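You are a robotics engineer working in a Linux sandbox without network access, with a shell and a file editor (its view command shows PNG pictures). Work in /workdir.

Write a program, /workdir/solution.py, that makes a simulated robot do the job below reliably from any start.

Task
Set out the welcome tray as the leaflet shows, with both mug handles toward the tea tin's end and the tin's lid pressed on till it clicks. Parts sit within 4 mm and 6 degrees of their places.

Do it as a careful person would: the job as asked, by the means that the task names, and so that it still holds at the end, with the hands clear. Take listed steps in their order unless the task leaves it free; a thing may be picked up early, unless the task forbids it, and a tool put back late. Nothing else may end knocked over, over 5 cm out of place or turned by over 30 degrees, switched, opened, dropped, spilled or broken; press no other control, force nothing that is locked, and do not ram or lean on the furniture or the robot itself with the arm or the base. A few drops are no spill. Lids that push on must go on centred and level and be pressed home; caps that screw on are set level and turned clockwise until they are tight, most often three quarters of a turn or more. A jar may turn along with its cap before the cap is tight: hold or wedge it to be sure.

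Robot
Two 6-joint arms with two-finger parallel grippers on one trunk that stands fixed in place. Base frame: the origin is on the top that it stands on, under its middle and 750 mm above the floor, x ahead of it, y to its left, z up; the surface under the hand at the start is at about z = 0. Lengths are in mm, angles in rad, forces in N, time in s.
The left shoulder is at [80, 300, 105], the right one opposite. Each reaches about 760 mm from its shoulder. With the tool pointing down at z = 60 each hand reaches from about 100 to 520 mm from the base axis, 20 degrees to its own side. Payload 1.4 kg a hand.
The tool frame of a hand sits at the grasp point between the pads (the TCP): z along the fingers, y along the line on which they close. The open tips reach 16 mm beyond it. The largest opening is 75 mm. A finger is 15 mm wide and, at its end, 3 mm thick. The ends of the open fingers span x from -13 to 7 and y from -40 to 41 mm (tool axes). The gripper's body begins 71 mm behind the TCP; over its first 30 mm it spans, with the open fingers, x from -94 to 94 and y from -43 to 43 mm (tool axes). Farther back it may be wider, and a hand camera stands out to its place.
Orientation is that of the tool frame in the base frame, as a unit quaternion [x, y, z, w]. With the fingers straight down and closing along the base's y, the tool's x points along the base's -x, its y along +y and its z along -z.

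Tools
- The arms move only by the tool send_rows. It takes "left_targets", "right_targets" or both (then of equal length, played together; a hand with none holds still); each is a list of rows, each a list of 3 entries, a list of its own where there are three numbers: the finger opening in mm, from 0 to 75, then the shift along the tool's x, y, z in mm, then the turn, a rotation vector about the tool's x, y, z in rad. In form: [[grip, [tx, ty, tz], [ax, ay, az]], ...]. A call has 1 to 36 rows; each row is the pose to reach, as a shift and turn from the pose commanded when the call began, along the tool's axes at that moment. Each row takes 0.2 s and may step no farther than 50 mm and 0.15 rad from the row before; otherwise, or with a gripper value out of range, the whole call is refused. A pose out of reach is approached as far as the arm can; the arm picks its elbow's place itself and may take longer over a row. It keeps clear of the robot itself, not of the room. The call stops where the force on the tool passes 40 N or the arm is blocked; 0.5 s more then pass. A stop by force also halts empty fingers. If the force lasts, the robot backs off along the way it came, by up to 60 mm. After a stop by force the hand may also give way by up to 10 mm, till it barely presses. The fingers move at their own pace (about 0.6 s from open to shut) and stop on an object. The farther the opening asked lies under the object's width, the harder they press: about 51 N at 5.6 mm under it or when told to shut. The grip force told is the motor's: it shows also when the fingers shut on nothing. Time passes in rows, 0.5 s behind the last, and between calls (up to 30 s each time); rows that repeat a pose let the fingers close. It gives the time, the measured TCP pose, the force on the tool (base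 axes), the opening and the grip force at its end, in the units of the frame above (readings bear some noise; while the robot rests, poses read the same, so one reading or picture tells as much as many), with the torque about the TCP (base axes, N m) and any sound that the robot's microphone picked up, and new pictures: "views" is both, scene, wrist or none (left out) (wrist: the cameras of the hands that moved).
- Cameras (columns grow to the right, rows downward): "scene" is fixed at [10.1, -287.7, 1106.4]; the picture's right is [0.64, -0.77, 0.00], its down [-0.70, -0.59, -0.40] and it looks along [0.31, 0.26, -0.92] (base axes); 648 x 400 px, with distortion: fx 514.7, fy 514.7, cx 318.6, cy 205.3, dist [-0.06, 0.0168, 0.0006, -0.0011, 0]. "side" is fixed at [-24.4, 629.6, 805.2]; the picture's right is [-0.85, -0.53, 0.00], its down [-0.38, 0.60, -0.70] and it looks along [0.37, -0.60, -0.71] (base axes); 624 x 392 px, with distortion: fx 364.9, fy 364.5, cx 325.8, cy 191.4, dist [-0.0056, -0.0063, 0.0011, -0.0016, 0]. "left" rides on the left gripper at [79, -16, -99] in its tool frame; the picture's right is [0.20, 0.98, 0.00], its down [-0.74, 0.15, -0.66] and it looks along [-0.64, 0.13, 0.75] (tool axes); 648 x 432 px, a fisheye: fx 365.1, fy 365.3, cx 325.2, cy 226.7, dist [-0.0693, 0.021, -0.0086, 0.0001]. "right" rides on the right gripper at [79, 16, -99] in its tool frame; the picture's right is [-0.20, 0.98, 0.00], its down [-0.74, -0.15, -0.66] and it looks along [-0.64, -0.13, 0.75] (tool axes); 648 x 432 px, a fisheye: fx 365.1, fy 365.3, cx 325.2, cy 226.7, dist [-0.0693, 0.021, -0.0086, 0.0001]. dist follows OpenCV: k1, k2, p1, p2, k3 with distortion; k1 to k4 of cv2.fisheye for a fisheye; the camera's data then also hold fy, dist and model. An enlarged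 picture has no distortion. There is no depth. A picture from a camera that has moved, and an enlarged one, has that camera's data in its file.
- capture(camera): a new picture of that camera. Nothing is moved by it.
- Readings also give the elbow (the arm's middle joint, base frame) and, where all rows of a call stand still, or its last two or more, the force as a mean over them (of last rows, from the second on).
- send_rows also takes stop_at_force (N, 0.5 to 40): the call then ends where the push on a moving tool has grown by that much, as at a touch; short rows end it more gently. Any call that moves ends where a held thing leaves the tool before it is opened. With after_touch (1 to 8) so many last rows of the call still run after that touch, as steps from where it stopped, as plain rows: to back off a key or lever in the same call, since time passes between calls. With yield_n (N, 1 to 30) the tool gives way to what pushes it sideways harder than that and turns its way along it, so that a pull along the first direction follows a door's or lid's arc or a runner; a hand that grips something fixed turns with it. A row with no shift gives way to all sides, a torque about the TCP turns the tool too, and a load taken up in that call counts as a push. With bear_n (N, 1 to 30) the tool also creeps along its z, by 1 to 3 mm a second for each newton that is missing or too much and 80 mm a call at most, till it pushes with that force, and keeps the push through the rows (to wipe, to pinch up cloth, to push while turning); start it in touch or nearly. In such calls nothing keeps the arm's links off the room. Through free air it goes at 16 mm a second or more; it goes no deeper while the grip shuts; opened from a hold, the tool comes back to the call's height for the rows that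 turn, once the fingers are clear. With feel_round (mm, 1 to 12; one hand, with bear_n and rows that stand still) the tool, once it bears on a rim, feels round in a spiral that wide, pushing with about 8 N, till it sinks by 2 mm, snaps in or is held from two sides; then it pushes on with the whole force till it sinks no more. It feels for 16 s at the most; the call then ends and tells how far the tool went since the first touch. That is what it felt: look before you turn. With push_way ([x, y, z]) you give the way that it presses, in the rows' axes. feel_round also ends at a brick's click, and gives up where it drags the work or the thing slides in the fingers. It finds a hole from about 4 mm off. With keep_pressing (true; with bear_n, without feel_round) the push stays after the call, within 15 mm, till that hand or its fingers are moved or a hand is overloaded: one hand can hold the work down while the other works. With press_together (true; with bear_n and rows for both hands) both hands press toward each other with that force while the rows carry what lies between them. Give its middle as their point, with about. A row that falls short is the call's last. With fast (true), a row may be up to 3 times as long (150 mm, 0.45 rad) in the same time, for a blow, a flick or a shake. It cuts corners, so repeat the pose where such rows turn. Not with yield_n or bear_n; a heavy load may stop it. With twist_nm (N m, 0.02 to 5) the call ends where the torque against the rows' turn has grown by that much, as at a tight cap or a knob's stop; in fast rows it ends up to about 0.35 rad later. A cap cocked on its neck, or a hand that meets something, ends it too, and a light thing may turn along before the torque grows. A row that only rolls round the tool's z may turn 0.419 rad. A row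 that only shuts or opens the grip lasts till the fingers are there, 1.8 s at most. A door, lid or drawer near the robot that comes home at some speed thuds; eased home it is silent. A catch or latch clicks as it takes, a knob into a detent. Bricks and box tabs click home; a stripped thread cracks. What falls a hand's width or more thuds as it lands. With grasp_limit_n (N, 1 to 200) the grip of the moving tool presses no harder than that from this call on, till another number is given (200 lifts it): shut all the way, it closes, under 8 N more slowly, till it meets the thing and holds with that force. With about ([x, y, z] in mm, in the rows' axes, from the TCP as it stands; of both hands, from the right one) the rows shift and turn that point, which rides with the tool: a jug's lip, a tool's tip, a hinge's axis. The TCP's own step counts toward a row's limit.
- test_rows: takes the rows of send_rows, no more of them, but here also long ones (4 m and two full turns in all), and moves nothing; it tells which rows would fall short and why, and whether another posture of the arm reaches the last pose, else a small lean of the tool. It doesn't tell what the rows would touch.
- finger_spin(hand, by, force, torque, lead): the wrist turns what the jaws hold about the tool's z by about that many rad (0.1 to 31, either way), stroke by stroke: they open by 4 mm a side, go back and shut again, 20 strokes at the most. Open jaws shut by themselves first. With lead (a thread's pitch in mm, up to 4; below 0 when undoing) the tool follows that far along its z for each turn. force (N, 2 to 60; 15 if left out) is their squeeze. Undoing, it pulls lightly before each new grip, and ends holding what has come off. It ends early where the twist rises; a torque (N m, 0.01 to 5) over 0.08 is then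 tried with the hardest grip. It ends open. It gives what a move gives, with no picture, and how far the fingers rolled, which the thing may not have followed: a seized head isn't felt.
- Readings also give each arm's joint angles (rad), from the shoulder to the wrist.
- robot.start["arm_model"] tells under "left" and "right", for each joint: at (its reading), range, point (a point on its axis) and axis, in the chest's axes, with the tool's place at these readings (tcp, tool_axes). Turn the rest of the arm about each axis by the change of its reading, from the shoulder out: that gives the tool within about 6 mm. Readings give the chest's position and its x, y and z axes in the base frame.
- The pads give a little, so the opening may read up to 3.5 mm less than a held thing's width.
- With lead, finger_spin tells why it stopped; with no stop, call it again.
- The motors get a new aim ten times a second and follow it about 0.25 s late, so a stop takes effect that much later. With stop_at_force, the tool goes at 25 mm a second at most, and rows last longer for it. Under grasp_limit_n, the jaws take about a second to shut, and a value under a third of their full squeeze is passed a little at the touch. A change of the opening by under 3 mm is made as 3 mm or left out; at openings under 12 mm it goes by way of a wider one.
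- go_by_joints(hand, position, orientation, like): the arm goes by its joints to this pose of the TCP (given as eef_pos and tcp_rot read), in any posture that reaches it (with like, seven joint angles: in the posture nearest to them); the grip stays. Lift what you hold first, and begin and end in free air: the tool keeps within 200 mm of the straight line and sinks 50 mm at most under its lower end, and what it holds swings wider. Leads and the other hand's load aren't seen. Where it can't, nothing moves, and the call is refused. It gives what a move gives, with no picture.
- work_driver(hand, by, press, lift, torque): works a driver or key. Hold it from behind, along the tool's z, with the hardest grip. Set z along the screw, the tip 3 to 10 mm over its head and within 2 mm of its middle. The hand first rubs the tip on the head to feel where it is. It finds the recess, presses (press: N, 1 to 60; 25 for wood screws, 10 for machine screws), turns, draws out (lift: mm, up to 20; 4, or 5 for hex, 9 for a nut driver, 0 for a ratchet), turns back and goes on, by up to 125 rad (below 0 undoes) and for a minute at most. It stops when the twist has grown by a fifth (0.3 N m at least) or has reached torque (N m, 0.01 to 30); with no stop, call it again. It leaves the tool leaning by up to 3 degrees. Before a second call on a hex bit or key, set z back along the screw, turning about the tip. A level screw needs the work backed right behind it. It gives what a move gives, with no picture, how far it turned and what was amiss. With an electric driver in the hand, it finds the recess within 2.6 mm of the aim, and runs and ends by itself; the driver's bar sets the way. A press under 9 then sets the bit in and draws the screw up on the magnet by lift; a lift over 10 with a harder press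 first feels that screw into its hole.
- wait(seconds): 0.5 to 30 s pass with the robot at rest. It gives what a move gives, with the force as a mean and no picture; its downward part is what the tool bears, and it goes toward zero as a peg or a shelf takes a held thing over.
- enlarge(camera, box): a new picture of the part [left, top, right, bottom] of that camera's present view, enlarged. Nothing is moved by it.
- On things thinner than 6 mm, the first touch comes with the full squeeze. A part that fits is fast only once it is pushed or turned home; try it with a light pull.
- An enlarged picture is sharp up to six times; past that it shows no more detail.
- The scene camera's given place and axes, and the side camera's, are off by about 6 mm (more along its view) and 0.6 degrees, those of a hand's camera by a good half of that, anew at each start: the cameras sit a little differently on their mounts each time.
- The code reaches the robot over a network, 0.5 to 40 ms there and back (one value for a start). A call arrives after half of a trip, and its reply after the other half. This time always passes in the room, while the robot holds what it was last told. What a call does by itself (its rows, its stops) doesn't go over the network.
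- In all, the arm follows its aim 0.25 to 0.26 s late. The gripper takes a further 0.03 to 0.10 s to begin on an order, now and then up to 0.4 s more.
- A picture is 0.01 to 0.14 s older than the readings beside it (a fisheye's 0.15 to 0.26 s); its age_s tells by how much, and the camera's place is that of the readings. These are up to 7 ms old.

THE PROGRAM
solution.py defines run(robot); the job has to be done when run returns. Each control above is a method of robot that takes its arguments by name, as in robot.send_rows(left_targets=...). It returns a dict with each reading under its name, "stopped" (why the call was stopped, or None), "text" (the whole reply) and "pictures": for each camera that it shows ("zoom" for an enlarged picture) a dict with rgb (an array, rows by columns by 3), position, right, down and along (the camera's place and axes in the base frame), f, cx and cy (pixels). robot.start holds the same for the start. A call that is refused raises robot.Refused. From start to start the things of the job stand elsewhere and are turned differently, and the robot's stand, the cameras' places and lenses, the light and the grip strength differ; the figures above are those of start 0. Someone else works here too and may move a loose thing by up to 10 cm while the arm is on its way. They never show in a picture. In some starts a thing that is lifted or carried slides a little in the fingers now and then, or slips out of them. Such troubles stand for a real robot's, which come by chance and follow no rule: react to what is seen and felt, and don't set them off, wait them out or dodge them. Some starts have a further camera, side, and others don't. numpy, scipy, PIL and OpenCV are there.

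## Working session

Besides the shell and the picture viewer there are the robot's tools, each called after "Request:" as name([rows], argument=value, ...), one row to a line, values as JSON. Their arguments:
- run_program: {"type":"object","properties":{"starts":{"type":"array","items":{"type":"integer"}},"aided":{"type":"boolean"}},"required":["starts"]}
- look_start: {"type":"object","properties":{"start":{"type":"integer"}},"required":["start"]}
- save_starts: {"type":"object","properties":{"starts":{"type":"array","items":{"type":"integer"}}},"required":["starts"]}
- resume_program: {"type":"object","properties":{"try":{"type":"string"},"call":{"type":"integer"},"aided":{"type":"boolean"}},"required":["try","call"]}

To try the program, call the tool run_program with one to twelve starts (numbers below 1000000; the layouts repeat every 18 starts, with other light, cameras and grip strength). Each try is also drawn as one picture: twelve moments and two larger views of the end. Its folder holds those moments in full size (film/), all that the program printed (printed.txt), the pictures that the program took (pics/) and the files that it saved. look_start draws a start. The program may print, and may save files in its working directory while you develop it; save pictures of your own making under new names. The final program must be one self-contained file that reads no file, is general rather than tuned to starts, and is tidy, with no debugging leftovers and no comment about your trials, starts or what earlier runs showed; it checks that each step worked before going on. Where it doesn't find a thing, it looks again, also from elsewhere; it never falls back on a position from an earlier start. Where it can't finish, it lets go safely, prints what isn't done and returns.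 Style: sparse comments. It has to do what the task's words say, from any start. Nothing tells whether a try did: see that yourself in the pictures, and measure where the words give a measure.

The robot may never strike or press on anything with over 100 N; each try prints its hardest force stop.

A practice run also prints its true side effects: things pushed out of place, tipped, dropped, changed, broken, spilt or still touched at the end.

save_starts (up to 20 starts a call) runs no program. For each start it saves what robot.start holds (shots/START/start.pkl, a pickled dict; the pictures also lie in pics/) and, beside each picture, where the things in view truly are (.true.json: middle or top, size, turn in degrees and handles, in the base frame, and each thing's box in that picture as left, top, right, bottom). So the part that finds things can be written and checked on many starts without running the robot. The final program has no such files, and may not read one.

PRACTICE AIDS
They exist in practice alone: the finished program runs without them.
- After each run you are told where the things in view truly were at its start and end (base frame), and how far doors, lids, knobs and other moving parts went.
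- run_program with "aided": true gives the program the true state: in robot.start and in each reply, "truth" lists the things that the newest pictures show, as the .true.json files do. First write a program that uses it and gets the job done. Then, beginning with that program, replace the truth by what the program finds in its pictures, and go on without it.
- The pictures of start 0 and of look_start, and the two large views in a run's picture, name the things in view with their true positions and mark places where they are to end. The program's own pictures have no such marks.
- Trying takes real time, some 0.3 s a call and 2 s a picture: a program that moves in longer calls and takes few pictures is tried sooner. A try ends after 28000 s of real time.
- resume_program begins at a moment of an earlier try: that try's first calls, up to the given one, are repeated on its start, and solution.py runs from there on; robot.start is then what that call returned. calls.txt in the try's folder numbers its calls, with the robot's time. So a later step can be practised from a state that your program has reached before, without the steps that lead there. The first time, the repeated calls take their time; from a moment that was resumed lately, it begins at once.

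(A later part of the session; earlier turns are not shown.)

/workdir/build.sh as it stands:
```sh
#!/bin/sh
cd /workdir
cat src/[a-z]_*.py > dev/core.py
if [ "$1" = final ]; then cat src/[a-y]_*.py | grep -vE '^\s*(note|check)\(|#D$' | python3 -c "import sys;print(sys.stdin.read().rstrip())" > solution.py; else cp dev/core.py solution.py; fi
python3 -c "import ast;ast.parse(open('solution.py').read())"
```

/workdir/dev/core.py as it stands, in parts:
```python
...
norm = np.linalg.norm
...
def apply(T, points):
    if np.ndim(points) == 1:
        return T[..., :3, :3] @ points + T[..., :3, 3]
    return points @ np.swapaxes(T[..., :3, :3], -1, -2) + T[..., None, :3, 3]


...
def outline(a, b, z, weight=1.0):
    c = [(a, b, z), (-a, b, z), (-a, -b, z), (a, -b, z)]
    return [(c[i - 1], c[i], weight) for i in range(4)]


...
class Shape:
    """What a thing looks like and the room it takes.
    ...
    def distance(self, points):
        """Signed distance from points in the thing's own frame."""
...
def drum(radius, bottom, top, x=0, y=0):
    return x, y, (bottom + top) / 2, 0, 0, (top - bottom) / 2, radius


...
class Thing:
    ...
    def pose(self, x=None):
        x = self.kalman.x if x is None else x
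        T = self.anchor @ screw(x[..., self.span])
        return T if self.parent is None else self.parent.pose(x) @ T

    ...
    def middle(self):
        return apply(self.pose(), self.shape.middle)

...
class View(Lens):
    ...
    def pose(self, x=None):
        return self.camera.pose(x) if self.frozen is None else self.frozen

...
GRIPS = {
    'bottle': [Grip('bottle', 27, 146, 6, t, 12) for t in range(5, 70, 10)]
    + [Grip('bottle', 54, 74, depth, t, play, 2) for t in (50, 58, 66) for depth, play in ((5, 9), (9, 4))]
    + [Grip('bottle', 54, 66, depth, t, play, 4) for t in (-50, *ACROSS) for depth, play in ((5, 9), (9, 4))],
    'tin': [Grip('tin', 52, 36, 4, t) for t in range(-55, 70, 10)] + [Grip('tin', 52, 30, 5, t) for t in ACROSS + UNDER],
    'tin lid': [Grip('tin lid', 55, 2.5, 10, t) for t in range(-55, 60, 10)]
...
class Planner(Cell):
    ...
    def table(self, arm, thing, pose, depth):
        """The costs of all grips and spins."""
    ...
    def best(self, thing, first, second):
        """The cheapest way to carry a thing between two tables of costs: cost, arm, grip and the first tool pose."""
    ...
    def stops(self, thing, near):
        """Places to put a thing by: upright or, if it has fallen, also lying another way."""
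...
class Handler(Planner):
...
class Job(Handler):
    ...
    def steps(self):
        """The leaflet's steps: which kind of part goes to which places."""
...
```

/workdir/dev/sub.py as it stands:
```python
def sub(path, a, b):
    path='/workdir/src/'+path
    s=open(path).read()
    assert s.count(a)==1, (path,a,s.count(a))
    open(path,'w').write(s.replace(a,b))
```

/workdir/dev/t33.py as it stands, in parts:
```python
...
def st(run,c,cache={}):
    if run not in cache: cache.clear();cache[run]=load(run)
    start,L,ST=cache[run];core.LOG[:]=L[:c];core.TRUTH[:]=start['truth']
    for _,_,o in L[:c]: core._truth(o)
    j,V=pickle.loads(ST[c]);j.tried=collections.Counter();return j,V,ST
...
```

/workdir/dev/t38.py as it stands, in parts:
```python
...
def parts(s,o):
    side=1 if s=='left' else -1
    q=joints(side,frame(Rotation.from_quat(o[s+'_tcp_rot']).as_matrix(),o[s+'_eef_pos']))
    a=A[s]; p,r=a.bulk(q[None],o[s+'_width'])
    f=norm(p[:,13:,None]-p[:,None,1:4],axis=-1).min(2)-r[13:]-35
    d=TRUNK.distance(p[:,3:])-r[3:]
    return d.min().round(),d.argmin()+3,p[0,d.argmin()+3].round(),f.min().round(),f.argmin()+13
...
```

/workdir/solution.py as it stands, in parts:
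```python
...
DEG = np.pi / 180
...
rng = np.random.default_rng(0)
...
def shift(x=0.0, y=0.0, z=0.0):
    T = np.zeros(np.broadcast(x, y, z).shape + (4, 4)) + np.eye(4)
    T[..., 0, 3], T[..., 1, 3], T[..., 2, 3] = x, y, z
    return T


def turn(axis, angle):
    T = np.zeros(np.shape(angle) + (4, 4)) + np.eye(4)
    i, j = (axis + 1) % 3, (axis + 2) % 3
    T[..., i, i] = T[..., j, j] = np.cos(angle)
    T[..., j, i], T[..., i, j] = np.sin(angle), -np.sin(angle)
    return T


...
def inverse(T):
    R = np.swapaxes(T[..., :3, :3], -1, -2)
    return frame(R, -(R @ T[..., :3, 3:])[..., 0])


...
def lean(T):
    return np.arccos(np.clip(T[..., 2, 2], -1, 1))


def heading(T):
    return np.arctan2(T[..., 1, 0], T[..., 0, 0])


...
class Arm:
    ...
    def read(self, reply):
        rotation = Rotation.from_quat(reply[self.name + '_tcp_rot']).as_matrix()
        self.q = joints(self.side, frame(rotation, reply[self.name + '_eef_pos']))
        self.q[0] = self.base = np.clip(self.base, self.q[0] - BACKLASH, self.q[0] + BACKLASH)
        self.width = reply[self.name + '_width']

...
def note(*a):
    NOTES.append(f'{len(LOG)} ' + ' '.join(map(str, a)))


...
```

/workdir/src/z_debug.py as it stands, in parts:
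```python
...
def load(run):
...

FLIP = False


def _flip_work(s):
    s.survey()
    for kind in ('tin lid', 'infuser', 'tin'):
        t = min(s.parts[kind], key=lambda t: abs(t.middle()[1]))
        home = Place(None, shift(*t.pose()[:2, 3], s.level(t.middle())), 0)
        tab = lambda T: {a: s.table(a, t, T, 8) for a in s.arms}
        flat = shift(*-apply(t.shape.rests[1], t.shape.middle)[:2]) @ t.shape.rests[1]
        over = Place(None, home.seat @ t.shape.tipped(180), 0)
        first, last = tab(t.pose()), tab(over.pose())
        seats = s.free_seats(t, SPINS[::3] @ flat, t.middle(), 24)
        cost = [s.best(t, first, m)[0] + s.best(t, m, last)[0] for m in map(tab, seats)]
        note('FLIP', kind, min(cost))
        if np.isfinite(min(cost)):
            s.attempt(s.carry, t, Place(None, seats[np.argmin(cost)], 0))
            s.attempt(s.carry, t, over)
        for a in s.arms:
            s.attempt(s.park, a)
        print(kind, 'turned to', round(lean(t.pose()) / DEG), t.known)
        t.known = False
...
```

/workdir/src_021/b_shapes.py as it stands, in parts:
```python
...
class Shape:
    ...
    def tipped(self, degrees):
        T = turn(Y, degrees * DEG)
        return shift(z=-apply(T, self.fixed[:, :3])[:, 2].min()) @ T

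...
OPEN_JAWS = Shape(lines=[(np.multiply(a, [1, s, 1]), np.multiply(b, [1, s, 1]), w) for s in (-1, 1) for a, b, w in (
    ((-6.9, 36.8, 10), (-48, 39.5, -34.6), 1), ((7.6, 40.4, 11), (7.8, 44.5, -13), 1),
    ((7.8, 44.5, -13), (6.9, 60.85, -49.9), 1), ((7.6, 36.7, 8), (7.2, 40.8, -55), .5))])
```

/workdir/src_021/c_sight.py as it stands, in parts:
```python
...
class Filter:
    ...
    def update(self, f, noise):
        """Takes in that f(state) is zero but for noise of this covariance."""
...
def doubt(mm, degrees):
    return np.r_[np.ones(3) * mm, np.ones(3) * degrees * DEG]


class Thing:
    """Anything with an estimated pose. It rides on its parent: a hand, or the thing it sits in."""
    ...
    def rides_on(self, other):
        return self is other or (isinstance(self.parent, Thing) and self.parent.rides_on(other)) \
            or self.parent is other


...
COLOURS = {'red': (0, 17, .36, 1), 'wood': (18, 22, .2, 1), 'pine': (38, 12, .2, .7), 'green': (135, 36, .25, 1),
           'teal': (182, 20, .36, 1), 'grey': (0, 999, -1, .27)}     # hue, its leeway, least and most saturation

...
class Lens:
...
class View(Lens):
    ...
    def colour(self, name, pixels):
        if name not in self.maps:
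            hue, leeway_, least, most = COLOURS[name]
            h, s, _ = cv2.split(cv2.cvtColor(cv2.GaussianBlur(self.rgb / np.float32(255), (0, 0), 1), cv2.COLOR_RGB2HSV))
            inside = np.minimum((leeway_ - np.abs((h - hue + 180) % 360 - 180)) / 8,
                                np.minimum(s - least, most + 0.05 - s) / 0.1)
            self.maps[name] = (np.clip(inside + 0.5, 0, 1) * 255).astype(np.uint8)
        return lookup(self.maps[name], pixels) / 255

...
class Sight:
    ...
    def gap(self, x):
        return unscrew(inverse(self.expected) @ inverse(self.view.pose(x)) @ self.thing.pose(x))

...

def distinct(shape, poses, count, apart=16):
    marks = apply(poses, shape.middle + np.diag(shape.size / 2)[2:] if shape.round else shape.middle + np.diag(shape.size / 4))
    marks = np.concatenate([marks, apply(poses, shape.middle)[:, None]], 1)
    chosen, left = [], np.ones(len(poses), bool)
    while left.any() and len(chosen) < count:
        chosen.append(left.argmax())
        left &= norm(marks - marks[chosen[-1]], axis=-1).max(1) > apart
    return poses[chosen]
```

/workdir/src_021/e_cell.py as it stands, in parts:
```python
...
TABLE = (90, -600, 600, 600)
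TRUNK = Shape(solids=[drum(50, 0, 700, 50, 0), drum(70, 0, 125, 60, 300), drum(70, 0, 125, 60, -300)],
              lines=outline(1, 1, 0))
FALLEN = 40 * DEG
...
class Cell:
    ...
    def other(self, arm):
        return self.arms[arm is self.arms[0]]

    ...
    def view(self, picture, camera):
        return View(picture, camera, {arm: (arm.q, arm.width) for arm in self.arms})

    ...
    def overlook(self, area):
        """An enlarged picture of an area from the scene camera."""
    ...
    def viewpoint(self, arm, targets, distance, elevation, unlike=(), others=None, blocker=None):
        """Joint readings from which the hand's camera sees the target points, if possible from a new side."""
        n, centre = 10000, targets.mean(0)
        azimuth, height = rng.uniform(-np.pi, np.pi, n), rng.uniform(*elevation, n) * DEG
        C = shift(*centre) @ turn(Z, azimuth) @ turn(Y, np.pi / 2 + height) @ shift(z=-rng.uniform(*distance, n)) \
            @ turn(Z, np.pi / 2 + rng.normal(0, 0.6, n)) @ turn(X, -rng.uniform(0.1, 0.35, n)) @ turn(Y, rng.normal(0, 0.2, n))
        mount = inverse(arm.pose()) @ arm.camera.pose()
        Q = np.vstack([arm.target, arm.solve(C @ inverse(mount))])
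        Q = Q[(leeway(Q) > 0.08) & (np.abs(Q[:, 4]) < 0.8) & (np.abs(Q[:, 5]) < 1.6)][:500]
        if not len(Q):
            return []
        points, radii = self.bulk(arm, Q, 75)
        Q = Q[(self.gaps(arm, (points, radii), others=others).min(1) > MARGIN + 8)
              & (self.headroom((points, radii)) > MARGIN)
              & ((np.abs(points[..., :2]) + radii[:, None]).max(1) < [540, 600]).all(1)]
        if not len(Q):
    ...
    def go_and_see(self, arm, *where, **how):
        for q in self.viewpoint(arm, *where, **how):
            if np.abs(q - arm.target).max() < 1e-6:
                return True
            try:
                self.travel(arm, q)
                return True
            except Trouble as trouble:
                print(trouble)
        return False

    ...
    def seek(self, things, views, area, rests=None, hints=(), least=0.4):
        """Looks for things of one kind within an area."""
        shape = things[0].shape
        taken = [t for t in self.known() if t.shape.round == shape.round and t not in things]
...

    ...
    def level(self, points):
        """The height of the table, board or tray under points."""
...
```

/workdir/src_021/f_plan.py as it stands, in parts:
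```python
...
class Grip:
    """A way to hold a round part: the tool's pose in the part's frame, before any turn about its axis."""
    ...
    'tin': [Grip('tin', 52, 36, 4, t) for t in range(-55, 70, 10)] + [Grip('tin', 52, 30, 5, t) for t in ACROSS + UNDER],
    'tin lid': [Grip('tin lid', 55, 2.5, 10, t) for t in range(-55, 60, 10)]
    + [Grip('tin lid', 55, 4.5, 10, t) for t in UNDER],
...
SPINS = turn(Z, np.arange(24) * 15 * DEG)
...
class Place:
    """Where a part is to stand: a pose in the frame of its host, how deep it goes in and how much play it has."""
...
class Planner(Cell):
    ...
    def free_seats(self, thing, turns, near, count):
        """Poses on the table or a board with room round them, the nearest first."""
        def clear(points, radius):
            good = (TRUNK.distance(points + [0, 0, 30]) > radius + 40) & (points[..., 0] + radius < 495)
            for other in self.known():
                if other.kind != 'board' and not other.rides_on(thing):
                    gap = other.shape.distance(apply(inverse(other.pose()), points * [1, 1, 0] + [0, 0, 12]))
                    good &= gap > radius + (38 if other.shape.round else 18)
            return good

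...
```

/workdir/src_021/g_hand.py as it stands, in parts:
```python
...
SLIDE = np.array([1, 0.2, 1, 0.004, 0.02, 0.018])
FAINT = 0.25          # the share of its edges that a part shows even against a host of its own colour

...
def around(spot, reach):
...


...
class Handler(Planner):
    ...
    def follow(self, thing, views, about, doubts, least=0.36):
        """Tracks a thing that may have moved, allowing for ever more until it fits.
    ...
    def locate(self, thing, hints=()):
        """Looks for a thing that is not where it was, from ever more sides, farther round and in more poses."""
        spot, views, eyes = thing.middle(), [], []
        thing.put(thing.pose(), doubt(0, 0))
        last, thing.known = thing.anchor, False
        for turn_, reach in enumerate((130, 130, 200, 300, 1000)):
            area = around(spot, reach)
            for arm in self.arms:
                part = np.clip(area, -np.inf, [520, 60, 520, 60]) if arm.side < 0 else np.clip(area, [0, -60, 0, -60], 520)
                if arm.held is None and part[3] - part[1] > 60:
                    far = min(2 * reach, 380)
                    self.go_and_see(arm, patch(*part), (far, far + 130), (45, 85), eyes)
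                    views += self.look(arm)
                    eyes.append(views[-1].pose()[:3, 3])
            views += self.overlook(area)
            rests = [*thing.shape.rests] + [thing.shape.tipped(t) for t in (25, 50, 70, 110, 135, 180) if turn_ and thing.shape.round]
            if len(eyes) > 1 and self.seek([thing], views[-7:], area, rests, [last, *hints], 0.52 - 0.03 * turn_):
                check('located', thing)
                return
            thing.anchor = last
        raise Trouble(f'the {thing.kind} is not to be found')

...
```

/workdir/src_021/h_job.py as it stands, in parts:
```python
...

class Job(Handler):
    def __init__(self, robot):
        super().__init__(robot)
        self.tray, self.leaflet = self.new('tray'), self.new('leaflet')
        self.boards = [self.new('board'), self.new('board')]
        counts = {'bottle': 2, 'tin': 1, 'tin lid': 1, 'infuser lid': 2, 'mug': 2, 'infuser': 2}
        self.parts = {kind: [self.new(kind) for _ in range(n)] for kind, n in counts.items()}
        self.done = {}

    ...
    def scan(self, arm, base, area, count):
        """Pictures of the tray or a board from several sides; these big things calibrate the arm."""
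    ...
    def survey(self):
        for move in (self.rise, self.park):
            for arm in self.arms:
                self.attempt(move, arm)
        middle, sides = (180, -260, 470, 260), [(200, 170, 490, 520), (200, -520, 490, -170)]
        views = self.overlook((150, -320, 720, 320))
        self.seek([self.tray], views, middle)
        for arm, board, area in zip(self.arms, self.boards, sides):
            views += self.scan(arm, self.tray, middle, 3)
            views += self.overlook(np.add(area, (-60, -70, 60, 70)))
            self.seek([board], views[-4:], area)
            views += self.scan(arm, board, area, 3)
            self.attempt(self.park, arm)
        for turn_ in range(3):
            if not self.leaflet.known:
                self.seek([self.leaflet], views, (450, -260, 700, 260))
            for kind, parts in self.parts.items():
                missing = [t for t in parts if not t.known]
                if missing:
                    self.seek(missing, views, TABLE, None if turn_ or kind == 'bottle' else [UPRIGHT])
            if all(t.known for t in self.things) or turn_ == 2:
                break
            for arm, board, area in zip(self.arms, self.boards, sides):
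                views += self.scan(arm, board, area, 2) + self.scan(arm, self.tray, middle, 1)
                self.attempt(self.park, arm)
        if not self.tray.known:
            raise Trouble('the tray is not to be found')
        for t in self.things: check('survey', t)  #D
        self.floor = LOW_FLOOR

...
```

```bash
cd /workdir && cat > /tmp/e1.py <<'E'
import sys; sys.path.insert(0,'dev')
from sub import sub
sub('e_cell.py','''TRUNK = Shape(solids=[drum(50, 0, 700, 50, 0), drum(70, 0, 125, 60, 300), drum(70, 0, 125, 60, -300)],
              lines=outline(1, 1, 0))''','''TRUNK = Shape(lines=outline(1, 1, 0), solids=[
    drum(50, 0, 700, 50, 0), drum(68, 0, 90, 50, 0), drum(70, 0, 125, 60, 300), drum(70, 0, 125, 60, -300),
    (60, 300, 35, 25, 90, 35, 20), (60, -300, 35, 25, 90, 35, 20)])''')
sub('f_plan.py','''[Grip('tin lid', 55, 2.5, 10, t) for t in range(-55, 60, 10)]''','''[Grip('tin lid', 55, 2.5, 10, t, cost=6 * (abs(t - 10) > 35)) for t in range(-55, 60, 10)]''')
sub('f_plan.py','TRUNK.distance(points + [0, 0, 30]) > radius + 40','TRUNK.distance(points + [0, 0, 30]) > radius + 30')
E
python3 /tmp/e1.py && ./build.sh && timeout 560 python3 dev/t11.py $(seq 0 17) > /tmp/after.txt 2>&1; diff /tmp/before.txt /tmp/after.txt; cat dev/t37.py; grep "plan bottle" runs/019_start{37,55,39,44}/notes.txt | cut -c1-150
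```

```text
from t33 import *
def located(run,a,b,kind):
    j,V,ST=st(run,b);views=[]
    for c in sorted(ST):
        if a<=c<=b:
            jj,VV=pickle.loads(ST[c])
            for w in VV:
                w.frozen=w.pose() if w.camera is not jj.scene else None
                w.camera={'scene':j.scene,'left':j.arms[0].camera,'right':j.arms[1].camera}[w.camera.kind]
                w.postures={j.arms[k]:p for k,p in enumerate(w.postures.values())};views.append(w)
    t=next(t for t in j.parts[kind] if not t.known);NOTES.clear()
    rests=[*t.shape.rests]+[t.shape.tipped(x) for x in (25,50,70,110,135,180)]
    print(j.seek([t],views[-7:],around(t.middle(),130),rests,[t.anchor],0.49),NOTES,*core._err(t))
    return j,t,views
if __name__=='__main__':
  kind=sys.argv[4];j,t,V=located(sys.argv[1],int(sys.argv[2]),int(sys.argv[3]),kind)
  for p in j.done.values(): p.play=0
  p=next(p for k,ps in j.steps() if k==kind for p in ps if not any(q.host is p.host and q.host is not j.tray for q in j.done.values()))
  first,last=[{a:j.table(a,t,T,d) for a in j.arms} for T,d in ((t.pose(),8),(p.pose(),p.depth))]
  for a in j.arms: print(a.name,[(k,float(round(c.min(),1))) for k,c in enumerate(first[a][0]) if np.isfinite(c.min())])
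  for s in j.stops(t,(t.middle()+p.pose()[:3,3])/2):
    m={a:j.table(a,t,s.pose(),8) for a in j.arms};x,y=j.best(t,first,m),j.best(t,m,last)
    if lean(s.pose())>1: print(apply(s.pose(),t.shape.middle).round(),s.pose()[:3,2].round(1),round(x[0],1),x[1].name,GRIPS[kind].index(x[2]),round(y[0],1),y[1].name,GRIPS[kind].index(y[2]))
runs/019_start37/notes.txt:45 plan bottle -0.0 right direct [-9.2  7.7 90.2 50.1  3.   6.6] 3
runs/019_start37/notes.txt:86 plan bottle 26.4 right [102. -82.  27.] [ 28.4  40.4  70.8  63.4   4.9 -56.9] 22
runs/019_start37/notes.txt:135 plan bottle 4.5 right direct [ 17.9   2.3 136.8  59.5 -28.8  61.2] 9
runs/019_start55/notes.txt:45 plan bottle -0.1 right direct [-9.5  7.9 90.1 50.1  3.   6.8] 3
runs/019_start55/notes.txt:88 plan bottle 26.4 right [102. -82.  27.] [ 28.5  40.   71.4  63.    5.  -57.3] 22
runs/019_start55/notes.txt:129 plan bottle 4.6 right direct [ 20.1  -3.8 139.2  58.3 -23.1  65.6] 11
runs/019_start39/notes.txt:45 plan bottle -0.7 right direct [-30.3   5.1  89.2  59.1   0.1  -0.5] 2
runs/019_start39/notes.txt:93 plan bottle 18.6 right direct [ 33.2  29.8  99.3  40.8  37.3 -50.9] 12
runs/019_start44/notes.txt:45 plan bottle 0.2 right direct [ -8.5   1.3 101.5  31.2   5.3   4. ] 4
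runs/019_start44/notes.txt:87 plan bottle 24.0 right direct [ 36.6  40.   83.8  41.8  40.  -50.9] 12
```

```bash
cd /workdir && cat dev/t33.py | head -12; cat > dev/t39.py <<'E'
from t33 import *
run,c,kind=sys.argv[1],int(sys.argv[2]),sys.argv[3]
start,L,ST=load(run); c=max(k for k in ST if k<=c)
j,V,ST=st(run,c)
t=next(t for t in j.parts[kind] if t not in j.done)
p=next(p for k,ps in j.steps() if k==kind for p in ps if not any(norm(q.pose()-p.pose())<1 for q in j.done.values()))
first,last=[{a:j.table(a,t,T,d) for a in j.arms} for T,d in ((t.pose(),8),(p.pose(),p.depth))]
print('direct',j.best(t,first,last)[0])
for s in j.stops(t,(t.middle()+p.pose()[:3,3])/2):
    m={a:j.table(a,t,s.pose(),8) for a in j.arms};x,y=j.best(t,first,m),j.best(t,m,last)
    if x[0]+y[0]<80: print(apply(s.pose(),t.shape.middle).round(),s.pose()[:3,2].round(1),round(x[0],1),x[1].name,GRIPS[kind].index(x[2]),round(y[0],1),y[1].name,GRIPS[kind].index(y[2]))
E
python3 dev/t39.py 019_start37 86 bottle; python3 dev/t39.py 019_start55 88 bottle
```

```text
from t10 import *
import collections
def st(run,c,cache={}):
    if run not in cache: cache.clear();cache[run]=load(run)
    start,L,ST=cache[run];core.LOG[:]=L[:c];core.TRUTH[:]=start['truth']
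    for _,_,o in L[:c]: core._truth(o)
    j,V=pickle.loads(ST[c]);j.tried=collections.Counter();return j,V,ST
if __name__=='__main__':
  run=sys.argv[1]
  for c in map(int,sys.argv[2].split(',')):
    j,V,ST=st(run,c);a=next(a for a in j.arms if a.held);a.held.known=False;t0=time.time();NOTES.clear()
    print(c,len(V),j.in_hand(a,V),round(time.time()-t0,1),*core._err(a.held),NOTES[0] if len(NOTES)>1 else '')
direct -0.5169566055199962
[180.  60.  82.] [0. 0. 1.] -0.5 left 2 -0.5 left 2
[180. 120.  82.] [0. 0. 1.] -0.5 left 2 -0.5 left 2
[180.   0.  82.] [0. 0. 1.] -0.5 left 2 -0.5 left 2
[180. 180.  82.] [0. 0. 1.] -0.2 left 3 -0.2 left 3
[180. -60.  82.] [0. 0. 1.] -0.3 left 2 -0.3 left 2
[ 180. -120.   82.] [0. 0. 1.] -0.1 right 3 -0.0 left 2
[ 160. -160.   82.] [0. 0. 1.] -0.1 right 3 0.0 right 3
[ 200. -200.   82.] [0. 0. 1.] -0.1 right 3 -0.0 right 3
[ 380. -280.   90.] [0. 0. 1.] -0.1 right 3 -0.0 right 3
[ 440. -280.   90.] [0. 0. 1.] -0.2 right 3 -0.0 right 3
direct -0.5173504254191603
[180.  80.  82.] [0. 0. 1.] -0.5 left 2 -0.5 left 2
[180.  20.  82.] [0. 0. 1.] -0.5 left 2 -0.5 left 2
[180. 140.  82.] [0. 0. 1.] -0.4 left 2 -0.4 left 2
[180. -40.  82.] [0. 0. 1.] -0.3 left 2 -0.3 left 2
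[180. 200.  82.] [0. 0. 1.] -0.0 left 3 -0.0 left 3
[ 180. -100.   82.] [0. 0. 1.] -0.3 left 2 -0.3 left 2
[ 160. -140.   82.] [0. 0. 1.] -0.1 right 3 -0.0 right 3
[ 200. -180.   82.] [0. 0. 1.] -0.0 right 3 -0.0 right 3
[ 380. -260.   90.] [0. 0. 1.] -0.1 right 3 -0.0 right 3
[ 440. -260.   90.] [0. 0. 1.] -0.1 right 3 -0.1 right 3
```

```bash
cd /workdir && sed -i 's/^t=next.*/t=max(j.parts[kind],key=lambda t:lean(t.pose()))/; s/^p=next.*/p=max((p for k,ps in [next(j.steps())] for p in ps),key=lambda p:min(norm(p.pose()[:3,3]-o.middle()) for o in j.parts[kind] if o is not t))/' dev/t39.py; python3 dev/t39.py 019_start37 86 bottle; python3 dev/t39.py 019_start55 88 bottle
```

```text
direct 29.76111179555511
[ 440. -280.   90.] [0. 0. 1.] 27.1 right 20 -0.5 right 2
[ 380. -280.   90.] [0. 0. 1.] 27.6 right 20 -0.5 right 2
[ 420. -320.   90.] [0. 0. 1.] 27.1 right 20 -0.5 right 2
[ 360. -320.   90.] [0. 0. 1.] 27.5 right 20 -0.5 right 2
[180. -80.  82.] [0. 0. 1.] 28.0 right 20 -0.5 right 2
[ 180. -140.   82.] [0. 0. 1.] 26.2 left 14 -0.3 right 2
[ 200. -200.   82.] [0. 0. 1.] 26.8 left 14 -0.2 right 3
[180. -20.  82.] [0. 0. 1.] 26.7 left 14 -0.4 right 2
[ 440. -360.   90.] [0. 0. 1.] 26.8 right 20 -0.4 right 2
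[180.  40.  82.] [0. 0. 1.] 25.9 left 14 -0.2 right 2
[180. -80.  27.] [0. 1. 0.] 15.4 right 22 13.5 left 13
[180. -80.  27.] [-0. -1.  0.] 20.2 right 16 10.1 right 13
[ 180. -140.   27.] [0. 1. 0.] 15.5 right 22 10.2 right 19
[ 180. -140.   27.] [-0. -1.  0.] 20.3 right 16 8.7 right 11
[180. -20.  27.] [0. 1. 0.] 15.4 right 22 16.0 left 13
[180. -20.  27.] [-0. -1.  0.] 21.5 right 16 10.0 right 13
[ 180. -200.   27.] [-0. -1.  0.] 19.9 right 22 12.6 right 12
[180.  40.  27.] [0. 1. 0.] 17.3 right 22 12.5 left 13
[180.  40.  27.] [-0. -1.  0.] 23.1 right 16 13.0 right 14
[180. 100.  27.] [0. 1. 0.] 25.2 left 14 12.6 left 13
[180. 160.  27.] [0. 1. 0.] 25.5 left 14 13.2 left 13
[ 160. -440.   27.] [0. 1. 0.] 20.3 right 16 14.2 right 14
[160. 440.  27.] [-0. -1.  0.] 27.8 left 14 18.3 left 14
direct 26.90534439527993
[ 440. -260.   90.] [0. 0. 1.] 25.4 right 20 -0.5 right 2
[ 380. -260.   90.] [0. 0. 1.] 25.6 right 20 -0.5 right 2
[ 420. -300.   90.] [0. 0. 1.] 25.7 right 20 -0.5 right 2
[ 360. -300.   90.] [0. 0. 1.] 25.9 right 20 -0.5 right 2
[180. -80.  82.] [0. 0. 1.] 26.5 right 20 -0.5 right 2
[ 200. -180.   82.] [0. 0. 1.] 24.9 left 14 -0.1 right 3
[180. -20.  82.] [0. 0. 1.] 25.3 left 14 -0.4 right 2
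[ 180. -140.   82.] [0. 0. 1.] 24.6 left 14 -0.2 right 2
[ 440. -340.   90.] [0. 0. 1.] 25.1 right 20 -0.5 right 2
[180.  40.  82.] [0. 0. 1.] 24.4 left 14 -0.3 right 2
[180. -80.  27.] [0. 1. 0.] 15.4 right 22 12.5 left 13
[180. -80.  27.] [-0. -1.  0.] 20.0 right 16 10.1 right 13
[180. -20.  27.] [0. 1. 0.] 15.4 right 22 15.0 left 13
[180. -20.  27.] [-0. -1.  0.] 21.2 right 16 10.0 right 13
[ 180. -140.   27.] [0. 1. 0.] 15.4 right 22 10.0 right 19
[ 180. -140.   27.] [-0. -1.  0.] 20.1 right 16 8.2 right 11
[180.  40.  27.] [0. 1. 0.] 17.0 right 22 11.4 left 13
[180.  40.  27.] [-0. -1.  0.] 22.5 right 16 13.0 right 14
[ 180. -200.   27.] [-0. -1.  0.] 19.3 right 22 12.8 right 12
[180. 100.  27.] [0. 1. 0.] 23.6 left 14 11.6 left 13
[180. 160.  27.] [0. 1. 0.] 23.9 left 14 12.2 left 13
[160. 160.  27.] [0.7 0.7 0. ] 20.1 right 22 11.2 left 19
[ 160. -440.   27.] [0. 1. 0.] 20.1 right 16 14.1 right 14
[160. 440.  27.] [-0. -1.  0.] 26.0 left 14 16.7 left 14
```

```bash
cd /workdir && sed -i 's/TRUNK.distance(points + \[0, 0, 30\]) > radius + 30/TRUNK.distance(points + [0, 0, 30]) > radius + 22/' src/f_plan.py && ./build.sh && for a in "019_start37 86" "019_start55 88"; do python3 dev/t39.py $a bottle | awk '/direct/ || / 27\.\]/' | head -9; done
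```

```text
direct 29.76111179555511
[180. -80.  27.] [0. 1. 0.] 15.4 right 22 13.5 left 13
[180. -80.  27.] [-0. -1.  0.] 20.2 right 16 10.1 right 13
[ 180. -140.   27.] [0. 1. 0.] 15.5 right 22 10.2 right 19
[ 180. -140.   27.] [-0. -1.  0.] 20.3 right 16 8.7 right 11
[180. -20.  27.] [0. 1. 0.] 15.4 right 22 16.0 left 13
[180. -20.  27.] [-0. -1.  0.] 21.5 right 16 10.0 right 13
[ 180. -200.   27.] [-0. -1.  0.] 19.9 right 22 12.6 right 12
[ 160. -140.   27.] [ 0.7 -0.7  0. ] 15.9 right 22 4.5 right 9
direct 26.90534439527993
[180. -80.  27.] [0. 1. 0.] 15.4 right 22 12.5 left 13
[180. -80.  27.] [-0. -1.  0.] 20.0 right 16 10.1 right 13
[180. -20.  27.] [0. 1. 0.] 15.4 right 22 15.0 left 13
[180. -20.  27.] [-0. -1.  0.] 21.2 right 16 10.0 right 13
[ 180. -140.   27.] [0. 1. 0.] 15.4 right 22 10.0 right 19
[ 180. -140.   27.] [-0. -1.  0.] 20.1 right 16 8.2 right 11
[180.  40.  27.] [0. 1. 0.] 17.0 right 22 11.4 left 13
[180.  40.  27.] [-0. -1.  0.] 22.5 right 16 13.0 right 14
```

```bash
cd /workdir && ./build.sh final && awk 'length>120 {print FILENAME":"FNR": "length}' solution.py | wc -l && for f in src/[a-y]_*.py; do awk -v f=$f 'length>120 && $0 !~ /^ *(note|check)\(/ && $0 !~ /#D$/ {print f":"FNR": "$0}' $f; done; cat > dev/unused.py <<'E'
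import ast,re,collections
s=open('/workdir/solution.py').read();t=ast.parse(s)
names=collections.Counter(re.findall(r'[A-Za-z_]\w*',re.sub(r'#.*','',s)))
for n in ast.walk(t):
    if isinstance(n,(ast.FunctionDef,ast.ClassDef)) and names[n.name]<2 and n.name not in('run',): print('unused def',n.name)
    if isinstance(n,ast.FunctionDef):
        st={x.id for x in ast.walk(n) if isinstance(x,ast.Name) and isinstance(x.ctx,ast.Store)}|{a.arg for a in n.args.args}
        ld={x.id for x in ast.walk(n) if isinstance(x,ast.Name) and isinstance(x.ctx,ast.Load)}
        for v in st-ld-{'_','self'}: print('unused local',n.name,v)
ld={x.id for x in ast.walk(t) if isinstance(x,ast.Name) and isinstance(x.ctx,ast.Load)}
for n in t.body:
    if isinstance(n,ast.Assign):
        for x in ast.walk(n.targets[0]):
            if isinstance(x,ast.Name) and x.id not in ld: print('unused global',x.id)
al={x.attr for x in ast.walk(t) if isinstance(x,ast.Attribute) and isinstance(x.ctx,ast.Load)}
for a in {x.attr for x in ast.walk(t) if isinstance(x,ast.Attribute) and isinstance(x.ctx,ast.Store)}-al: print('unused attr',a)
E
python3 dev/unused.py; wc solution.py
```

```text
18
src/b_shapes.py:62:         self.skin = np.array([(x + p * np.sign(np.cos(a)) + r * np.cos(a), y + q * np.sign(np.sin(a)) + r * np.sin(a), z + dz)
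src/c_sight.py:159:             h, s, _ = cv2.split(cv2.cvtColor(cv2.GaussianBlur(self.rgb / np.float32(255), (0, 0), 1), cv2.COLOR_RGB2HSV))
src/c_sight.py:352:             poses = poses[other.shape.distance(apply(inverse(other.pose()) @ poses, shape.middle)) > shape.size.min() / 3 + 60 * (not shape.round)]
src/c_sight.py:373:     marks = apply(poses, shape.middle + np.diag(shape.size / 2)[2:] if shape.round else shape.middle + np.diag(shape.size / 4))
src/d_arm.py:25:         self.lens, self.camera, self.jaws = Lens(start['pictures'][name]), Thing(kalman, name), Thing(kalman, 'jaws', OPEN_JAWS)
src/e_cell.py:19:     count = max(norm(d[:, :3], axis=1).max() * 5 / mm, norm(d[:, 3:], axis=1).max() * 5 / rad, np.abs(b - a).max() / rad)
src/e_cell.py:247:         return [self.view(self.robot.enlarge(camera='scene', box=[*low.tolist(), *high.tolist()])['pictures']['zoom'], self.scene)]
src/e_cell.py:262:             @ turn(Z, np.pi / 2 + rng.normal(0, 0.6, n)) @ turn(X, -rng.uniform(0.1, 0.35, n)) @ turn(Y, rng.normal(0, 0.2, n))
src/e_cell.py:277:         cost = 0.25 * np.abs(Q - arm.target).max(1) + np.abs(Q[:, 4:]) @ [0.4, 0.15] + away / 400 + np.maximum(distance[0] - away, 0) / 30 \
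src/e_cell.py:390:             self.kalman.update(lambda x: thing.pose(x)[..., [0, 1, 2], [2, 2, 3]] - [0, 0, level], np.diag([1e-5, 1e-5, 1]))
src/e_cell.py:395:                 self.kalman.update(lambda x: apply(thing.pose(x), thing.shape.skin[k])[..., 2:] - level[k], np.diag([2.0]))
src/f_plan.py:22:     'tin': [Grip('tin', 52, 36, 4, t) for t in range(-55, 70, 10)] + [Grip('tin', 52, 30, 5, t) for t in ACROSS + UNDER],
src/f_plan.py:48:         return norm(apply(T, thing.shape.middle * [0, 0, 1])[:2]), T[2, 3], lean(T), 0 if thing.shape.symmetric else abs(heading(T))
src/f_plan.py:139:         seats = self.free_seats(thing, SPINS[:1], near, 10) if shape.symmetric else self.free_seats(thing, SPINS[::2], near, 30)
src/g_hand.py:101:                 part = np.clip(area, -np.inf, [520, 60, 520, 60]) if arm.side < 0 else np.clip(area, [0, -60, 0, -60], 520)
src/g_hand.py:108:             rests = [*thing.shape.rests] + [thing.shape.tipped(t) for t in (25, 50, 70, 110, 135, 180) if turn_ and thing.shape.round]
src/h_job.py:80:             return kind, [Place(t, shift(*np.clip(miss / 2, -play, play), height), depth, play) for t, miss in misses.items()]
src/h_job.py:135:                 thing.known = self.follow(thing, views, thing.pose(), [doubt(0.7, 0.7), doubt(4, 4)], FAINT) is not False
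 1952 12287 98409 solution.py
```

```bash
cd /workdir && cat > /tmp/e2.py <<'E'
import sys; sys.path.insert(0,'dev')
from sub import sub
sub('b_shapes.py','''        self.skin = np.array([(x + p * np.sign(np.cos(a)) + r * np.cos(a), y + q * np.sign(np.sin(a)) + r * np.sin(a), z + dz)
                              for x, y, z, p, q, h, r in self.solids for a in np.arange(12) * np.pi / 6
''','''        ways = [(np.cos(a), np.sin(a)) for a in np.arange(12) * np.pi / 6]
        self.skin = np.array([(x + p * np.sign(u) + r * u, y + q * np.sign(v) + r * v, z + dz)
                              for x, y, z, p, q, h, r in self.solids for u, v in ways
''')
sub('c_sight.py','''            hue, leeway_, least, most = COLOURS[name]
            h, s, _ = cv2.split(cv2.cvtColor(cv2.GaussianBlur(self.rgb / np.float32(255), (0, 0), 1), cv2.COLOR_RGB2HSV))
            inside = np.minimum((leeway_ - np.abs(''','''            hue, spread, least, most = COLOURS[name]
            smooth = cv2.GaussianBlur(self.rgb / np.float32(255), (0, 0), 1)
            h, s, _ = cv2.split(cv2.cvtColor(smooth, cv2.COLOR_RGB2HSV))
            inside = np.minimum((spread - np.abs(''')
sub('c_sight.py','# hue, its leeway,','# hue, its spread,')
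sub('c_sight.py','''            poses = poses[other.shape.distance(apply(inverse(other.pose()) @ poses, shape.middle)) > shape.size.min() / 3 + 60 * (not shape.round)]
''','''            gap = other.shape.distance(apply(inverse(other.pose()) @ poses, shape.middle))
            poses = poses[gap > shape.size.min() / 3 + (0 if shape.round else 60)]
''')
sub('c_sight.py','''def distinct(shape, poses, count, apart=16):
    marks = apply(poses, shape.middle + np.diag(shape.size / 2)[2:] if shape.round else shape.middle + np.diag(shape.size / 4))
    marks = np.concatenate([marks, apply(poses, shape.middle)[:, None]], 1)
''','''def distinct(shape, poses, count, gap=16):
    """The first poses that differ from each other by more than a gap."""
    arms = np.diag(shape.size / 2)[2:] if shape.round else np.diag(shape.size / 4)
    marks = apply(poses, shape.middle + np.vstack([arms, np.zeros(3)]))
''')
sub('c_sight.py','.max(1) > apart','.max(1) > gap')
sub('c_sight.py','''        return self is other or (isinstance(self.parent, Thing) and self.parent.rides_on(other)) \\
            or self.parent is other
''','''        return other in (self, self.parent) or isinstance(self.parent, Thing) and self.parent.rides_on(other)
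''')
sub('d_arm.py','''        self.lens, self.camera, self.jaws = Lens(start['pictures'][name]), Thing(kalman, name), Thing(kalman, 'jaws', OPEN_JAWS)
''','''        self.lens = Lens(start['pictures'][name])
        self.camera, self.jaws = Thing(kalman, name), Thing(kalman, 'jaws', OPEN_JAWS)
''')
sub('e_cell.py','''    count = max(norm(d[:, :3], axis=1).max() * 5 / mm, norm(d[:, 3:], axis=1).max() * 5 / rad, np.abs(b - a).max() / rad)
''','''    way, angle = norm(d.reshape(-1, 2, 3), axis=2).max(0) * len(d)
    count = max(way / mm, angle / rad, np.abs(b - a).max() / rad)
''')
sub('e_cell.py','''        return [self.view(self.robot.enlarge(camera='scene', box=[*low.tolist(), *high.tolist()])['pictures']['zoom'], self.scene)]
''','''        reply = self.robot.enlarge(camera='scene', box=[*low.tolist(), *high.tolist()])
        return [self.view(reply['pictures']['zoom'], self.scene)]
''')
sub('e_cell.py','''        C = shift(*centre) @ turn(Z, azimuth) @ turn(Y, np.pi / 2 + height) @ shift(z=-rng.uniform(*distance, n)) \\
            @ turn(Z, np.pi / 2 + rng.normal(0, 0.6, n)) @ turn(X, -rng.uniform(0.1, 0.35, n)) @ turn(Y, rng.normal(0, 0.2, n))
''','''        C = shift(*centre) @ turn(Z, azimuth) @ turn(Y, np.pi / 2 + height) @ shift(z=-rng.uniform(*distance, n))
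        C = C @ turn(Z, np.pi / 2 + rng.normal(0, 0.6, n))
        C = C @ turn(X, -rng.uniform(0.1, 0.35, n)) @ turn(Y, rng.normal(0, 0.2, n))
''')
sub('e_cell.py','''        cost = 0.25 * np.abs(Q - arm.target).max(1) + np.abs(Q[:, 4:]) @ [0.4, 0.15] + away / 400 + np.maximum(distance[0] - away, 0) / 30 \\
            + np.maximum(np.sin(elevation[0] * DEG) - (C[:, 2, 3] - centre[2]) / away, 0) * 10
''','''        cost = 0.25 * np.abs(Q - arm.target).max(1) + np.abs(Q[:, 4:]) @ [0.4, 0.15]
        cost += away / 400 + np.maximum(distance[0] - away, 0) / 30
        cost += np.maximum(np.sin(elevation[0] * DEG) - (C[:, 2, 3] - centre[2]) / away, 0) * 10
''')
sub('e_cell.py','''            self.kalman.update(lambda x: thing.pose(x)[..., [0, 1, 2], [2, 2, 3]] - [0, 0, level], np.diag([1e-5, 1e-5, 1]))
''','''            self.kalman.update(lambda x: thing.pose(x)[..., [0, 1, 2], [2, 2, 3]] - [0, 0, level],
                               np.diag([1e-5, 1e-5, 1]))
''')
sub('e_cell.py','''                self.kalman.update(lambda x: apply(thing.pose(x), thing.shape.skin[k])[..., 2:] - level[k], np.diag([2.0]))
''','''                lowest = thing.shape.skin[k]
                self.kalman.update(lambda x: apply(thing.pose(x), lowest)[..., 2:] - level[k], np.diag([2.0]))
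''')
sub('f_plan.py',''' for t in range(-55, 70, 10)] + [Grip('tin', 52, 30, 5, t)''',''' for t in range(-55, 70, 10)]
    + [Grip('tin', 52, 30, 5, t)''')
sub('f_plan.py','''        return norm(apply(T, thing.shape.middle * [0, 0, 1])[:2]), T[2, 3], lean(T), 0 if thing.shape.symmetric else abs(heading(T))
''','''        spin = 0 if thing.shape.symmetric else abs(heading(T))
        return norm(apply(T, thing.shape.middle * [0, 0, 1])[:2]), T[2, 3], lean(T), spin
''')
sub('f_plan.py','''        seats = self.free_seats(thing, SPINS[:1], near, 10) if shape.symmetric else self.free_seats(thing, SPINS[::2], near, 30)
''','''        turns, count = (SPINS[:1], 10) if shape.symmetric else (SPINS[::2], 30)
        seats = self.free_seats(thing, turns, near, count)
''')
sub('g_hand.py','''        for turn_, reach in enumerate((130, 130, 200, 300, 1000)):
            area = around(spot, reach)
            for arm in self.arms:
                part = np.clip(area, -np.inf, [520, 60, 520, 60]) if arm.side < 0 else np.clip(area, [0, -60, 0, -60], 520)
''','''        for sweep, reach in enumerate((130, 130, 200, 300, 1000)):
            area = around(spot, reach)
            for arm in self.arms:
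                part = np.clip(area, *np.tile(SIGHT[arm.name], 2))
''')
sub('g_hand.py','''            rests = [*thing.shape.rests] + [thing.shape.tipped(t) for t in (25, 50, 70, 110, 135, 180) if turn_ and thing.shape.round]
            if len(eyes) > 1 and self.seek([thing], views[-7:], area, rests, [last, *hints], 0.52 - 0.03 * turn_):
''','''            tips = (25, 50, 70, 110, 135, 180) if sweep and thing.shape.round else ()
            rests = [*thing.shape.rests, *map(thing.shape.tipped, tips)]
            if len(eyes) > 1 and self.seek([thing], views[-7:], area, rests, [last, *hints], 0.52 - 0.03 * sweep):
''')
sub('g_hand.py','''FAINT = 0.25 ''','''SIGHT = {'left': [(0, -60), (520, 520)], 'right': [(0, -600), (520, 60)]}     # what each hand looks over
FAINT = 0.25 ''')
sub('g_hand.py','''        except Trouble as trouble:
            print(trouble)
            note('TROUBLE', trouble)''','''        except (Trouble, ValueError, self.robot.Refused) as trouble:
            print(trouble)
            note('TROUBLE', trouble, '' if isinstance(trouble, Trouble) else _tb.format_exc())''')
sub('h_job.py','''            return kind, [Place(t, shift(*np.clip(miss / 2, -play, play), height), depth, play) for t, miss in misses.items()]
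''','''            seats = {t: shift(*np.clip(miss / 2, -play, play), height) for t, miss in misses.items()}
            return kind, [Place(t, seat, depth, play) for t, seat in seats.items()]
''')
sub('h_job.py','''                thing.known = self.follow(thing, views, thing.pose(), [doubt(0.7, 0.7), doubt(4, 4)], FAINT) is not False
''','''                seen = self.follow(thing, views, thing.pose(), [doubt(0.7, 0.7), doubt(4, 4)], FAINT)
                thing.known = seen is not False
''')
sub('h_job.py','''class Job(Handler):''','''# Where to look first: ahead of the trunk, before each arm, and beyond.
AHEAD, SIDES, BEYOND = (180, -260, 470, 260), [(200, 170, 490, 520), (200, -520, 490, -170)], (450, -260, 700, 260)


class Job(Handler):''')
sub('h_job.py','''        middle, sides = (180, -260, 470, 260), [(200, 170, 490, 520), (200, -520, 490, -170)]
        views = self.overlook((150, -320, 720, 320))
        self.seek([self.tray], views, middle)
        for arm, board, area in zip(self.arms, self.boards, sides):
            views += self.scan(arm, self.tray, middle, 3)
''','''        views = self.overlook((150, -320, 720, 320))
        self.seek([self.tray], views, AHEAD)
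        for arm, board, area in zip(self.arms, self.boards, SIDES):
            views += self.scan(arm, self.tray, AHEAD, 3)
''')
sub('h_job.py','''        for turn_ in range(3):
            if not self.leaflet.known:
                self.seek([self.leaflet], views, (450, -260, 700, 260))
''','''        for sweep in range(3):
            for base in (self.tray, *self.boards, self.leaflet):
                if not base.known:
                    self.seek([base], views, BEYOND if base is self.leaflet else TABLE)
''')
sub('h_job.py',"None if turn_ or kind","None if sweep or kind")
sub('h_job.py','''or turn_ == 2:
                break
            for arm, board, area in zip(self.arms, self.boards, sides):
                views += self.scan(arm, board, area, 2) + self.scan(arm, self.tray, middle, 1)''','''or sweep == 2:
                break
            for arm, board, area in zip(self.arms, self.boards, SIDES):
                views += self.scan(arm, board, area, 2) + self.scan(arm, self.tray, AHEAD, 1)''')
E
python3 /tmp/e2.py && grep -n "turn_\|leeway_" src/*.py; ./build.sh final && awk 'length>120' solution.py; python3 dev/unused.py; python3 -c "
import numpy as np
print(np.tile([(0, -60), (520, 520)],2))"
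```

```text
src/b_shapes.py:225:FINGER_SKIN = FINGER_SKIN[np.unique(FINGER_SKIN // [12, 5, 12], axis=0, return_index=True)[1]]
src/e_cell.py:132:        keep = np.unique(centres // 22, axis=0, return_index=True)[1] if len(centres) else []
[[  0 -60   0 -60]
 [520 520 520 520]]
```

```bash
cd /workdir && python3 - <<'E'
import sys; sys.path.insert(0,'dev')
from sub import sub
sub('z_debug.py','''FLIP = False
''','''FLIP = False
SHOVE = True
_pick = Handler.pick


def _shoving_pick(s, *a):
    _pick(s, *a)
    if not hasattr(s, 'shove'):
        r = np.random.default_rng(int(s.robot.start['pictures']['scene']['rgb'].sum()))
        a = r.uniform(0, 7)
        s.shove = int(r.integers(0, 9)), shift(*r.uniform(30, 90) * np.array([0.5 * np.cos(a), np.sin(a)])), turn(Z, r.normal(0, 0.12))
    if len(s.done) == s.shove[0]:
        s.tray.anchor = s.shove[1] @ s.tray.anchor @ s.shove[2]
        print('shove', s.shove[0], s.shove[1][:2, 3], round(heading(s.shove[2]) / DEG))
        note('SHOVE')
        s.shove = (-1,)


if SHOVE:
    Handler.pick = _shoving_pick
''')
E
./build.sh && rm -f runs/021*/log.pkl runs/020*/log.pkl
```

```text
(no output)
```

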